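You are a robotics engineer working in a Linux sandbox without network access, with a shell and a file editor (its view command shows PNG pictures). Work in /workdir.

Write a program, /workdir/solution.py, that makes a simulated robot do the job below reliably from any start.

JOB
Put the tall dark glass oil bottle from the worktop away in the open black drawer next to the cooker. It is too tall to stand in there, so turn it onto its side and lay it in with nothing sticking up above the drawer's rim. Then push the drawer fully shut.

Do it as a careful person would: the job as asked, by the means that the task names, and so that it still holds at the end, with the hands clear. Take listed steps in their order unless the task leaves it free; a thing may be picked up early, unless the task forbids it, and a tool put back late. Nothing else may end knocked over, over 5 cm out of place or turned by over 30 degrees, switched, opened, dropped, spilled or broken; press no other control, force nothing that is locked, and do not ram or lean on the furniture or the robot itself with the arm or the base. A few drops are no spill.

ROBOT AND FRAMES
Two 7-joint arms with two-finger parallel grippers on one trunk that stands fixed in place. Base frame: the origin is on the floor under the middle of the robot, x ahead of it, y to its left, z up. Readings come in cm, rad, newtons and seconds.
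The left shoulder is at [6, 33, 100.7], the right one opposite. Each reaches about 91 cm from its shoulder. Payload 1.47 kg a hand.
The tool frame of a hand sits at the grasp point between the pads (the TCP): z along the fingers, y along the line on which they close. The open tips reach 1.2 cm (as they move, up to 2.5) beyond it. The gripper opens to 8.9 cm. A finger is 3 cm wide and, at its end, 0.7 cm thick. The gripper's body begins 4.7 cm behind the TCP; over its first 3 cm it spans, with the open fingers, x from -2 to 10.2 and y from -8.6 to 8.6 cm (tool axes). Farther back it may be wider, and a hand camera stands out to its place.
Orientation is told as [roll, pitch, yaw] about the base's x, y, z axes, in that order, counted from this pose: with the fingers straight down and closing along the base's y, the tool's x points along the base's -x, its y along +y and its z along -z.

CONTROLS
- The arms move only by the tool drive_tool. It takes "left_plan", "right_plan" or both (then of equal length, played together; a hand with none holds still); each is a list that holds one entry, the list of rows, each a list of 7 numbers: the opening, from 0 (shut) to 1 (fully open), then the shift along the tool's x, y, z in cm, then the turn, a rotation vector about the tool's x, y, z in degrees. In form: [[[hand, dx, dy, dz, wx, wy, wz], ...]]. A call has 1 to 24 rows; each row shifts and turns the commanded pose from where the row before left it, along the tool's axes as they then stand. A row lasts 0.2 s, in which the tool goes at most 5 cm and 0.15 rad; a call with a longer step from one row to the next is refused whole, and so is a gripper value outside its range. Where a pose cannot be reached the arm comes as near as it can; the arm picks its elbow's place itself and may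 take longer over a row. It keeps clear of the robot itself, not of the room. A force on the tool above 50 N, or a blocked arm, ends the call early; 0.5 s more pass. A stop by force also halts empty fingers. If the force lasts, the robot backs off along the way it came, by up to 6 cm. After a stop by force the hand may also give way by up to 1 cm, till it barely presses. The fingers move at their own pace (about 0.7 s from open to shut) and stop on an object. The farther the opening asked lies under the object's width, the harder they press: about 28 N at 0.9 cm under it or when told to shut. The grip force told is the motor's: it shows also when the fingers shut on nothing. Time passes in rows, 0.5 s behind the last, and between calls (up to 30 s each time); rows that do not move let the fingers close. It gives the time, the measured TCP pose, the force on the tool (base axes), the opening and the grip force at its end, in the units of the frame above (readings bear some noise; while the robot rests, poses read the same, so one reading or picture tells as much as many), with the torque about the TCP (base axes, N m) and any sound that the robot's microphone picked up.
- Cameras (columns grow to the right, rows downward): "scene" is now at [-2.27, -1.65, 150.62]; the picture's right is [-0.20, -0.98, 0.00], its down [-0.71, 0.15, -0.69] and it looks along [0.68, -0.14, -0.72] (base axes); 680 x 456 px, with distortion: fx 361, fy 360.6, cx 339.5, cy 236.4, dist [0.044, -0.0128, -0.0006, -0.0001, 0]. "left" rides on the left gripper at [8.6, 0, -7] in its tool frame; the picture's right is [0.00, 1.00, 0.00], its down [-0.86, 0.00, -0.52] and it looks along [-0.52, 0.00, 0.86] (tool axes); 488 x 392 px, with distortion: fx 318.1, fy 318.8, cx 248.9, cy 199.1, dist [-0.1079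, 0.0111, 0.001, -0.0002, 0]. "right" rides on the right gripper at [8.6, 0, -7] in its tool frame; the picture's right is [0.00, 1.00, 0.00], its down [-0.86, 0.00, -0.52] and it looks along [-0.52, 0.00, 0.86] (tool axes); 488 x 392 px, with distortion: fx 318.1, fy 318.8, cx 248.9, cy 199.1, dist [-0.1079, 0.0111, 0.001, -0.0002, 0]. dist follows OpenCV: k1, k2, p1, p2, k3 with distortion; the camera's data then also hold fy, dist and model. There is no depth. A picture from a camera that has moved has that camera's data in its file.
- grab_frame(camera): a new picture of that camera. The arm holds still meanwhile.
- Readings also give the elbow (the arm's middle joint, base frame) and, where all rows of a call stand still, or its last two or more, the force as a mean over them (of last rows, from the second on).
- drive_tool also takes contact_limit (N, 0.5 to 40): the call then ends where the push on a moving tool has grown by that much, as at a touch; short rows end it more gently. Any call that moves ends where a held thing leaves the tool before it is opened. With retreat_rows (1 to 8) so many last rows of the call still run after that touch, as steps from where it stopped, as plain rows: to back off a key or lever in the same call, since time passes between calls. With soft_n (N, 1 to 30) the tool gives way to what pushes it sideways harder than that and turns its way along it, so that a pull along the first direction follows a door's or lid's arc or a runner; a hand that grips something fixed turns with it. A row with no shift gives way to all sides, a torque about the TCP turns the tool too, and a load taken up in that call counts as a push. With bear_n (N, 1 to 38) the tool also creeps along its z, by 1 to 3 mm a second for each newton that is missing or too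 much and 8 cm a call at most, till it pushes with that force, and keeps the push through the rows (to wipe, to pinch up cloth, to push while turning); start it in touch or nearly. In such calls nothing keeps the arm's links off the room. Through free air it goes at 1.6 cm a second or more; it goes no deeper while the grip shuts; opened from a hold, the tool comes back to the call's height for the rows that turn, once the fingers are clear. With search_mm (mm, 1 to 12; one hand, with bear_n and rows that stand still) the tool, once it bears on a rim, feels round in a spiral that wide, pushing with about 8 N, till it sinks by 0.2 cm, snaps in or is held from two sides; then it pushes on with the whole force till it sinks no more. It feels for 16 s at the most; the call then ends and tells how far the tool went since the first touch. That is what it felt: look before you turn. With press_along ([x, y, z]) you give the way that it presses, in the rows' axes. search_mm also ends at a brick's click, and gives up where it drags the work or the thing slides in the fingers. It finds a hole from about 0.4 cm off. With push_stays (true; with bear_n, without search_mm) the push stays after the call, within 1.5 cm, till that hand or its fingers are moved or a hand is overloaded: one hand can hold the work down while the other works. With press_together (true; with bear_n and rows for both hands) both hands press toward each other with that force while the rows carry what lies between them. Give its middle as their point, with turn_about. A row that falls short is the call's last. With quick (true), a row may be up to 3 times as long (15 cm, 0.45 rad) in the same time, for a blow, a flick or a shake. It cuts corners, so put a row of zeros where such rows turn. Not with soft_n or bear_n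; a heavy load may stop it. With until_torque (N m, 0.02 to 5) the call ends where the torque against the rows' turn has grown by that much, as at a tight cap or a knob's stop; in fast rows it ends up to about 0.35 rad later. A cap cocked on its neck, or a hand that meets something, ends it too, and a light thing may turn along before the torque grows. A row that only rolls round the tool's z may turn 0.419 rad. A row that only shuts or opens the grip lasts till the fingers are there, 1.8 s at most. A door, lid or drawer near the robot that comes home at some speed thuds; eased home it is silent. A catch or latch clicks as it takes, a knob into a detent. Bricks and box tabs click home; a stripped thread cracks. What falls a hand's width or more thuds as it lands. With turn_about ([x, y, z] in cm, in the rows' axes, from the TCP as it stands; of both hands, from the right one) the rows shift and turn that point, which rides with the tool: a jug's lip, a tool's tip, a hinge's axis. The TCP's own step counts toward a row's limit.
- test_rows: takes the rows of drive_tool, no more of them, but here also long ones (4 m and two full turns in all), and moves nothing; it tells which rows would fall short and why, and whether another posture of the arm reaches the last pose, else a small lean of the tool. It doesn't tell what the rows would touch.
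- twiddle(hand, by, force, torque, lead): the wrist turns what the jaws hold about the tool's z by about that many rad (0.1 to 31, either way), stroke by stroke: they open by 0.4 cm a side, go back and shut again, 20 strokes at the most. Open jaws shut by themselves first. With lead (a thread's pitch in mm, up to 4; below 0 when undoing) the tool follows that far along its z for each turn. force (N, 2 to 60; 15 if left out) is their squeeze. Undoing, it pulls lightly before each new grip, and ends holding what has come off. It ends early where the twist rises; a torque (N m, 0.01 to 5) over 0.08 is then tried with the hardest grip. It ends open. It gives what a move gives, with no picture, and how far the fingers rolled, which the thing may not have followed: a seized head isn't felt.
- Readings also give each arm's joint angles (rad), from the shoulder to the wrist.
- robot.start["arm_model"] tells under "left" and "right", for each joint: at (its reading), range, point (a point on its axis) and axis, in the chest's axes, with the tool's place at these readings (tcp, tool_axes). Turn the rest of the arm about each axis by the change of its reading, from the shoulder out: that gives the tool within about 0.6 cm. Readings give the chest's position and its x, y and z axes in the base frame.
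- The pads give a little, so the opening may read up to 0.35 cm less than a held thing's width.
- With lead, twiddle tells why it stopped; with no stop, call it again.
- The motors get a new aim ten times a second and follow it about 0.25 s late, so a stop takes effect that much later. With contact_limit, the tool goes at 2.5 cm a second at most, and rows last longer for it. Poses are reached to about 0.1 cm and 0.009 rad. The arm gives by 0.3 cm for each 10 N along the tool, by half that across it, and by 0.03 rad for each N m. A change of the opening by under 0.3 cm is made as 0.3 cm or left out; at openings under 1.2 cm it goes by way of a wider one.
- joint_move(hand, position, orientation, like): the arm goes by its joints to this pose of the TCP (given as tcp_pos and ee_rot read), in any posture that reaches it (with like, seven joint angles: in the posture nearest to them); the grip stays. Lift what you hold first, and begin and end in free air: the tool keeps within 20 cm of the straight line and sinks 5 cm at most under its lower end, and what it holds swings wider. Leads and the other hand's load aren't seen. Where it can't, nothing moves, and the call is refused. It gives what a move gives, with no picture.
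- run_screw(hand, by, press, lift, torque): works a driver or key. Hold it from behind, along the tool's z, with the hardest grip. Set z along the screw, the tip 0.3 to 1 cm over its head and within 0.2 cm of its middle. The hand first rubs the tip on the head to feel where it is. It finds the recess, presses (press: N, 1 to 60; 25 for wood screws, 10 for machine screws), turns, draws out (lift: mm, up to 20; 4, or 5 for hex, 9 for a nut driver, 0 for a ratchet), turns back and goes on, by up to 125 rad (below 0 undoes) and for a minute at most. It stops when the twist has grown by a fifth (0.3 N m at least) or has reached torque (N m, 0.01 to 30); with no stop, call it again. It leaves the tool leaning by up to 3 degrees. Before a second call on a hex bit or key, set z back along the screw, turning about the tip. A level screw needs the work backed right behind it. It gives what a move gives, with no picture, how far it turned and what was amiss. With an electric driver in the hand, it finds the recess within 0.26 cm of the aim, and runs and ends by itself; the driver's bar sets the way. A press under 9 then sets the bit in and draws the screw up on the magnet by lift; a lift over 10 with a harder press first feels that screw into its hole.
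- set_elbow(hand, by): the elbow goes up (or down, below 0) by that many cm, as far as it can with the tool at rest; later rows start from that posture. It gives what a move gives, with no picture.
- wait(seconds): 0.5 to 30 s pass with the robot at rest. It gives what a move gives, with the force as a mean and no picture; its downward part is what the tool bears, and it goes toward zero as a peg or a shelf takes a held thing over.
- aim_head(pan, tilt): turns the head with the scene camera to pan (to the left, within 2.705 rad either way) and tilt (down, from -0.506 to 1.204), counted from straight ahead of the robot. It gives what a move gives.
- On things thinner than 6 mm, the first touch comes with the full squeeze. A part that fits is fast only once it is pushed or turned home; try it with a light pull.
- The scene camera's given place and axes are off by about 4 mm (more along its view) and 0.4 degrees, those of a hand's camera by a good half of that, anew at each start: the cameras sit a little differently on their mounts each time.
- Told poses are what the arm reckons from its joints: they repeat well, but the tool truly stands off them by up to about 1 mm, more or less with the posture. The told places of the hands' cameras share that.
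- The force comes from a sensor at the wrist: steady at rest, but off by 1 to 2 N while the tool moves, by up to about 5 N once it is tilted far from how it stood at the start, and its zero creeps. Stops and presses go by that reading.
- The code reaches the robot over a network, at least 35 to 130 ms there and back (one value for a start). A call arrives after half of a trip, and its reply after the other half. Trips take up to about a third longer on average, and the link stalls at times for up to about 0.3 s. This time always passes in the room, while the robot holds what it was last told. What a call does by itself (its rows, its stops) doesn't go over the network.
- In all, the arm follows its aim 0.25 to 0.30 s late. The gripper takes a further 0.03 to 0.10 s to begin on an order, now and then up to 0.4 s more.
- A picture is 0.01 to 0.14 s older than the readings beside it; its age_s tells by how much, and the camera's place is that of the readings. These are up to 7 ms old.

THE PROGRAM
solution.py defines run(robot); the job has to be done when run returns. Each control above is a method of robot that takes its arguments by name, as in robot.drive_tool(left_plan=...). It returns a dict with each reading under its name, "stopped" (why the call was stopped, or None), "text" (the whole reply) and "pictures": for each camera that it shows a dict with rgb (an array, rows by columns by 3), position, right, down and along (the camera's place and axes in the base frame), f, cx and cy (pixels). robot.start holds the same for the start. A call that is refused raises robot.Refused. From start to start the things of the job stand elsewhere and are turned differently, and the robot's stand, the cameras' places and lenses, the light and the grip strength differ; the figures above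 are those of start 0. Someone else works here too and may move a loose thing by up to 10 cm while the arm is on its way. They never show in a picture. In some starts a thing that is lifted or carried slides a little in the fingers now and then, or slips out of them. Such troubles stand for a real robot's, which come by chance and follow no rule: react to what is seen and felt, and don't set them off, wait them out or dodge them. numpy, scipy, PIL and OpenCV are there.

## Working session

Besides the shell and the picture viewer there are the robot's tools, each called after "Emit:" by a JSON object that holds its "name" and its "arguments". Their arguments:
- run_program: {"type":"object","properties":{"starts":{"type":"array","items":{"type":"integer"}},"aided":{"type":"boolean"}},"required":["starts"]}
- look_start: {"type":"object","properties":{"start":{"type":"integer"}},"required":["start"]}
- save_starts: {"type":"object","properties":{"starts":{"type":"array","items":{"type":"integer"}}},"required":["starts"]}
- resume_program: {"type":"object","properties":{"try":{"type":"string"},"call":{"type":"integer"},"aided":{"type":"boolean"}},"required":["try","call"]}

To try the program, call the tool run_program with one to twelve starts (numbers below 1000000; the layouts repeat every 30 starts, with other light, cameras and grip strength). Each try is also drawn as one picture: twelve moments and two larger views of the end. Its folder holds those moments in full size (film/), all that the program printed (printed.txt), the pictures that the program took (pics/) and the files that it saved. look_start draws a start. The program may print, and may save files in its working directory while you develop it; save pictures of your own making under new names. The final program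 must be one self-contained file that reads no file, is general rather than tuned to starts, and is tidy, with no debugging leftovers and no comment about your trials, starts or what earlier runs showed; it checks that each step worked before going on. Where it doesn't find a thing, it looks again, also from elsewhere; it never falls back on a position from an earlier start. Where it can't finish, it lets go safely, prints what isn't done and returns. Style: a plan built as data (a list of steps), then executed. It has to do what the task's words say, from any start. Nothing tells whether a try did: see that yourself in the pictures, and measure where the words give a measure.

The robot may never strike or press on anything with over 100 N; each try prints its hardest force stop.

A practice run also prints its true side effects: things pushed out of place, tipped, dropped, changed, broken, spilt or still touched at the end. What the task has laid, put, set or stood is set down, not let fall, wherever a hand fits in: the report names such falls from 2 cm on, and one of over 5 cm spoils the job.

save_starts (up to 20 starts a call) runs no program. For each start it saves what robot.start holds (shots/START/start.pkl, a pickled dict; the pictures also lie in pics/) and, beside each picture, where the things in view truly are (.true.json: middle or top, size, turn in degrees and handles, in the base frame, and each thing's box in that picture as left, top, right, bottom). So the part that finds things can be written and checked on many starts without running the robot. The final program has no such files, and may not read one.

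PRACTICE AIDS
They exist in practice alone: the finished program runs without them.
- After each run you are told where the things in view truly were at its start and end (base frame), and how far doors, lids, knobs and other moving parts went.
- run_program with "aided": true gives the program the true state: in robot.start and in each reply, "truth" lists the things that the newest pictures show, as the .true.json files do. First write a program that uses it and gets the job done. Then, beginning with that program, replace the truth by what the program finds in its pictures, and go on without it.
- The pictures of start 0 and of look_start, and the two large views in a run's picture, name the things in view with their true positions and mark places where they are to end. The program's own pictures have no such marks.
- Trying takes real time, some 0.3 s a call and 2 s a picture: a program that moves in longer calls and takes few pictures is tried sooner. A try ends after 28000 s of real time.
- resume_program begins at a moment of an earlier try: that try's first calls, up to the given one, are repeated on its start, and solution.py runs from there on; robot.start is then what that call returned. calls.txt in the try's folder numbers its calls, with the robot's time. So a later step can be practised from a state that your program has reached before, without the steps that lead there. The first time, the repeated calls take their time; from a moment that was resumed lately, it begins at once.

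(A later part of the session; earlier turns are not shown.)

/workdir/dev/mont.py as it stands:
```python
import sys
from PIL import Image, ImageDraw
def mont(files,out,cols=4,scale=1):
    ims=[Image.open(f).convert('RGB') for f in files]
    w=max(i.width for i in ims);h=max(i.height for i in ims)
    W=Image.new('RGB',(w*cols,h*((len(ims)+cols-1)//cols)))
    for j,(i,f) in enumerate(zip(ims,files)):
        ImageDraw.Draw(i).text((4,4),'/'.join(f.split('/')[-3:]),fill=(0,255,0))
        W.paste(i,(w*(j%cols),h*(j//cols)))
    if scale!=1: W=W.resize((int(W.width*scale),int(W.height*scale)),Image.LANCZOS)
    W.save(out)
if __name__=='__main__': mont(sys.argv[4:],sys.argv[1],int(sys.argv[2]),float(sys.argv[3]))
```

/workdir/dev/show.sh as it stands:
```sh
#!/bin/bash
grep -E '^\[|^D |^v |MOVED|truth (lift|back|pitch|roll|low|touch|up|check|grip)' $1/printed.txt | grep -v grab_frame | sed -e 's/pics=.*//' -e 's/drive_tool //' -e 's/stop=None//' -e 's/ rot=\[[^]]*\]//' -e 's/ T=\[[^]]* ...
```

View /workdir/start0/pics/000_scene.png

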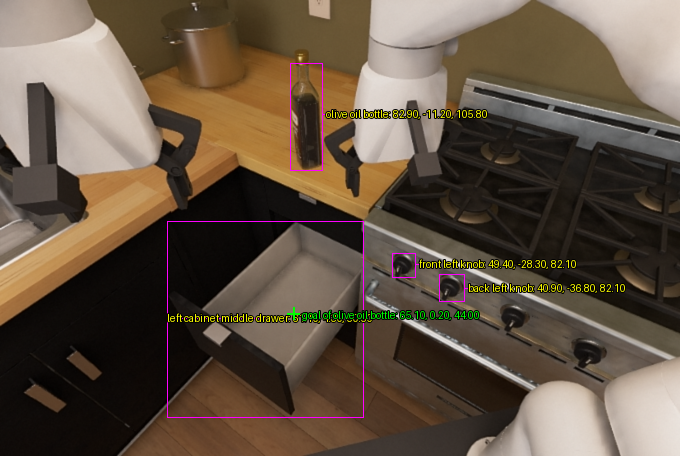

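View /workdir/runs/004_start9/film.png

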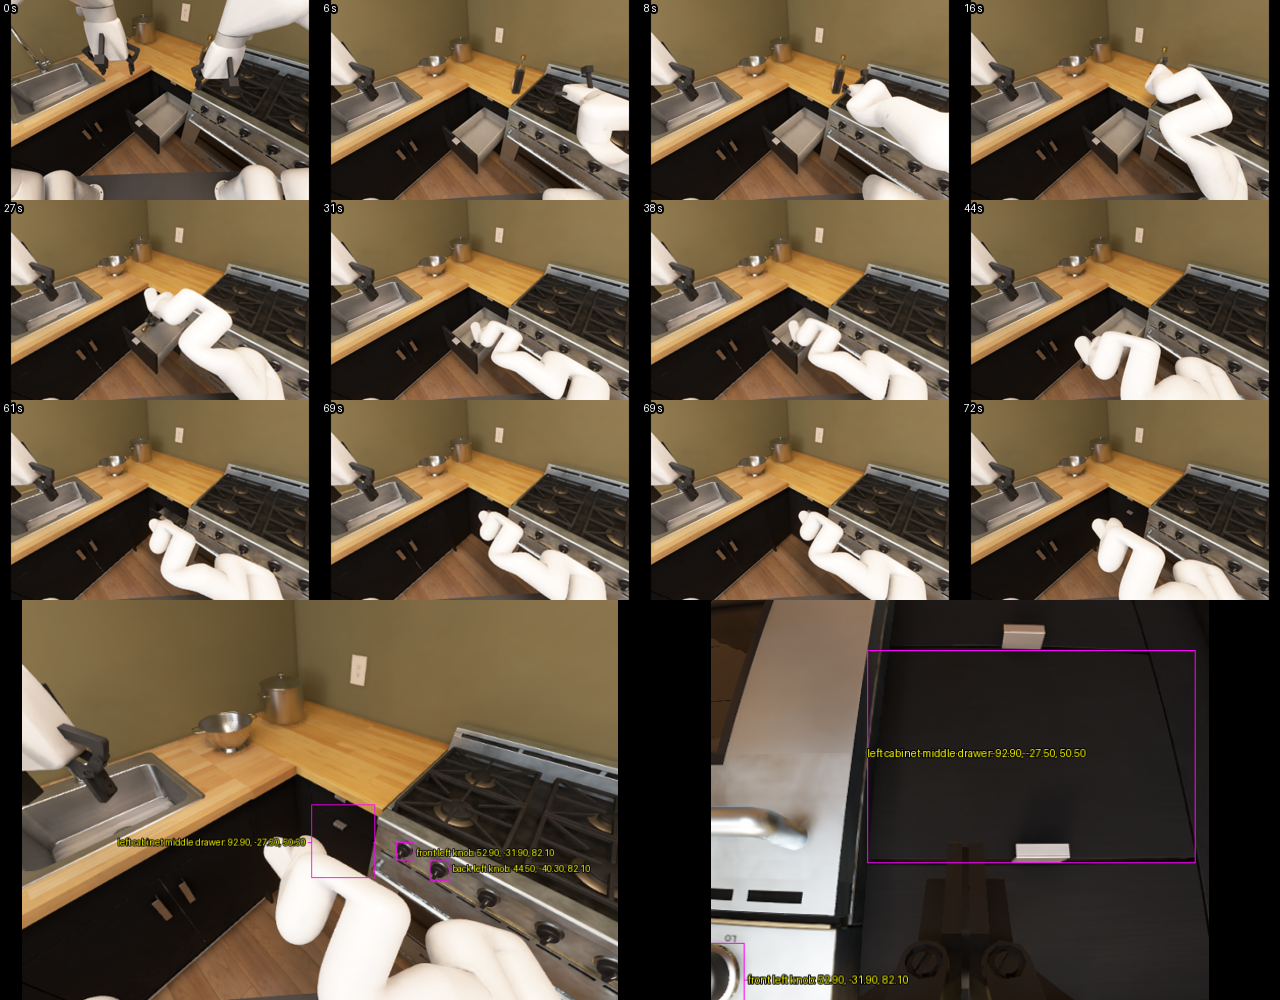

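```bash
cd /workdir/dev && ./show.sh ../runs/004_start9 200; P=../runs/004_start9/pics; python3 mont.py /tmp/m.png 4 0.8 $P/005_scene.png $P/009_right.png $P/012_right.png $P/014_right.png $P/019_right.png $P/021_right.png $P/022_scene.png $P/031_right.png $P/032_scene.png $P/036_right.png $P/044_right.png $P/046_right.png $P/047_scene.png $P/051_right.png $P/066_right.png $P/067_scene.png
```

```text
[1]  t=1.8 p=[33.73, -19.84, 119.97] q=[ 1.22 -0.56 -0.46  1.79 -0.25  1.85 -2.4 ] F=[-0.1, 0.0, 0.3] w=8.88 ff=0.0  
[2] joint_move ready t=4.7 p=[45.97, -42.02, 117.96] q=[-0.07 -0.89 -0.02  2.7   1.3   0.08 -1.34] F=[-0.7, 0.5, 0.1] w=8.88 ff=0.2  
[3] aim_head  t=5.8 p=[45.99, -42.03, 117.97] q=[-0.07 -0.89 -0.02  2.7   1.3   0.08 -1.34] F=[-0.7, 0.4, 0.0] w=8.88 ff=0.1  
[7] view t=7.8 p=[55.94, -32.77, 112.1] q=[-0.59 -0.52  0.63  2.38  2.52  0.16 -2.24] F=[-1.0, 0.2, -0.2] w=8.88 ff=0.1  
D 73.17405584631754 dev -6.242024741397481 used -6.242024741397481 wd 47.34427368328392
[10] near13 t=9.3 p=[66.63, -31.4, 107.25] q=[-1.55 -0.52  1.53  2.07  2.84  0.22 -2.31] F=[-0.8, -0.3, -0.1] w=8.88 ff=0.0  
[12] near7 t=10.4 p=[72.3, -31.9, 105.77] q=[-1.89 -0.63  1.81  1.88  2.76  0.24 -2.16] F=[-0.5, 0.4, -0.2] w=8.88 ff=0.2  
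[14] in t=12.3 p=[79.18, -32.61, 103.89] q=[-2.2  -0.78  2.04  1.61  2.69  0.22 -2.02] F=[-0.7, 0.1, 0.0] w=8.88 ff=0.0  
[16] grip t=14.3 p=[79.14, -32.68, 103.89] q=[-2.21 -0.77  2.05  1.61  2.71  0.22 -2.05] F=[-0.7, -1.6, 0.2] w=6.11 ff=27.7  
   truth grip [79.1, -32.5, 105.8] -6.0 1 in hand [ 1.83 -0.16 -0.55]
[18] lift t=16.0 p=[79.11, -32.66, 108.85] q=[-2.26 -0.65  2.13  1.54  2.54  0.1  -2.  ] F=[-0.5, 0.0, -7.8] w=6.11 ff=27.5  
   truth lift [79.1, -32.6, 110.8] -6.0 0 in hand [ 1.88 -0.05 -0.52]
[21] back t=19.4 p=[59.44, -0.0, 110.07] q=[-1.12 -0.27  1.65  1.97  2.66  0.2  -2.41] F=[-0.9, 0.4, -7.8] w=6.11 ff=27.6  
   truth back [59.4, 0.0, 112.0] 32.0 0 in hand [ 1.85 -0.03 -0.54]
   truth back [59.3, 0.1, 112.0] 32.0 0 in hand [ 1.85 -0.16 -0.57]
[25] pitch t=22.7 p=[60.34, -0.47, 95.05] q=[-2.03 -0.78  2.21  1.25  0.61  1.39 -0.33] F=[0.1, 0.1, -7.0] w=6.11 ff=27.9  
   truth pitch [61.8, 0.4, 95.7] 31.0 75 in hand [ 1.7   0.03 -0.64]
[27] roll t=26.6 p=[62.38, -2.82, 81.96] q=[-2.09 -0.81  2.49  1.51  0.26  0.9  -1.93] F=[-0.5, -0.1, -7.6] w=6.11 ff=28.0  
   truth roll [61.1, -1.5, 82.1] -148.0 90 in hand [ 1.74  0.03 -0.6 ]
   truth roll [61.1, -1.5, 82.1] -147.0 90 in hand [ 1.74  0.03 -0.6 ]
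   truth roll [61.1, -1.5, 82.2] -145.0 90 in hand [ 1.72  0.03 -0.7 ]
v -4.5 63.19706702420037
[31] down t=28.8 p=[63.94, -4.7, 64.1] q=[-2.23 -1.16  2.63  1.41  0.36  0.62 -1.95] F=[-0.2, 0.1, -6.8] w=6.11 ff=27.3  
[32] down t=31.0 p=[63.82, -4.89, 49.94] q=[-2.32 -1.56  2.67  1.06  0.39  0.56 -1.88] F=[-0.5, -0.3, -7.5] w=6.11 ff=27.5  
   truth low [62.5, -3.5, 50.1] -60.0 90 in hand [ 1.81  0.05 -0.65]
   truth low [62.5, -3.5, 50.1] -59.0 90 in hand [ 1.81  0.05 -0.65]
   truth low [62.5, -3.6, 50.1] -62.0 90 in hand [ 1.74 -0.02 -0.64]
[36] touch t=34.6 p=[63.84, -4.93, 46.58] q=[-2.36 -1.7   2.66  0.89  0.38  0.59 -1.84] F=[0.1, -0.4, -6.7] w=6.11 ff=27.7 stop=stopped in row 14 (right hand): the force on the tool changed by as much
   truth touch [62.6, -3.6, 46.8] -152.0 90 in hand [ 1.7   0.06 -0.69]
[38] grip t=36.0 p=[63.84, -4.89, 46.62] q=[-2.36 -1.7   2.66  0.89  0.38  0.59 -1.84] F=[-0.1, -0.2, -0.1] w=7.69 ff=0.1  
[39]  t=37.8 p=[62.48, -3.58, 53.4] q=[-2.25 -1.44  2.66  1.22  0.41  0.55 -1.89] F=[-0.2, -0.3, 0.0] w=7.69 ff=0.0  
   truth up [62.5, -3.6, 46.8] 47.0 90 in hand [1.7  0.01 6.38]
[41]  t=40.5 p=[56.97, 2.87, 80.04] q=[-1.92 -0.83  2.46  1.57  0.29  0.88 -1.83] F=[-0.4, -0.3, 0.0] w=7.69 ff=0.1  
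   truth check [62.5, -3.6, 46.8] 47.0 90 in hand [ 0.35 -0.62 34.3 ]
[45] over t=42.7 p=[41.27, 12.86, 77.9] q=[-1.58 -0.78  2.46  1.71  0.27  0.87 -1.52] F=[-0.2, -0.5, 0.1] w=0.0 ff=22.4  
[46] front t=44.1 p=[41.21, 13.01, 66.06] q=[-1.67 -1.02  2.58  1.65  0.35  0.68 -1.51] F=[-0.2, -0.4, -0.3] w=0.0 ff=23.4  
[49] meet t=47.1 p=[44.3, 9.74, 65.94] q=[-1.72 -1.    2.58  1.7   0.36  0.63 -1.59] F=[0.0, -0.3, 0.1] w=0.0 ff=22.7 stop=stopped in row 12 (right hand): the force on the tool changed by as much as w
[50] push t=51.7 p=[50.93, 3.16, 65.89] q=[-1.79 -1.05  2.51  1.72  0.32  0.58 -1.66] F=[-2.0, 1.6, -1.5] w=0.0 ff=22.2  
[51] push t=56.6 p=[58.37, -4.1, 65.23] q=[-1.84 -1.19  2.4   1.68  0.26  0.51 -1.65] F=[-1.7, 2.3, 0.2] w=0.0 ff=22.6  
[52] push t=61.2 p=[65.17, -11.17, 64.9] q=[-1.95 -1.31  2.33  1.6   0.22  0.43 -1.67] F=[-1.4, 2.9, -0.9] w=0.0 ff=22.4  
[54] push t=64.8 p=[70.2, -16.31, 65.0] q=[-2.12 -1.35  2.34  1.5   0.2   0.4  -1.75] F=[-1.9, 1.9, -1.5] w=0.0 ff=22.8  
[55] home t=69.3 p=[72.19, -18.1, 65.04] q=[-2.19 -1.36  2.35  1.44  0.2   0.41 -1.78] F=[-0.8, 0.0, 0.3] w=0.0 ff=22.5 stop=stopped in row 20 (right hand): the force on the tool changed by as much as
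[58] away t=72.0 p=[56.56, -2.69, 75.76] q=[-1.59 -1.07  2.18  1.79  0.15  0.65 -1.58] F=[-0.3, -0.3, -0.1] w=0.0 ff=22.5  
```

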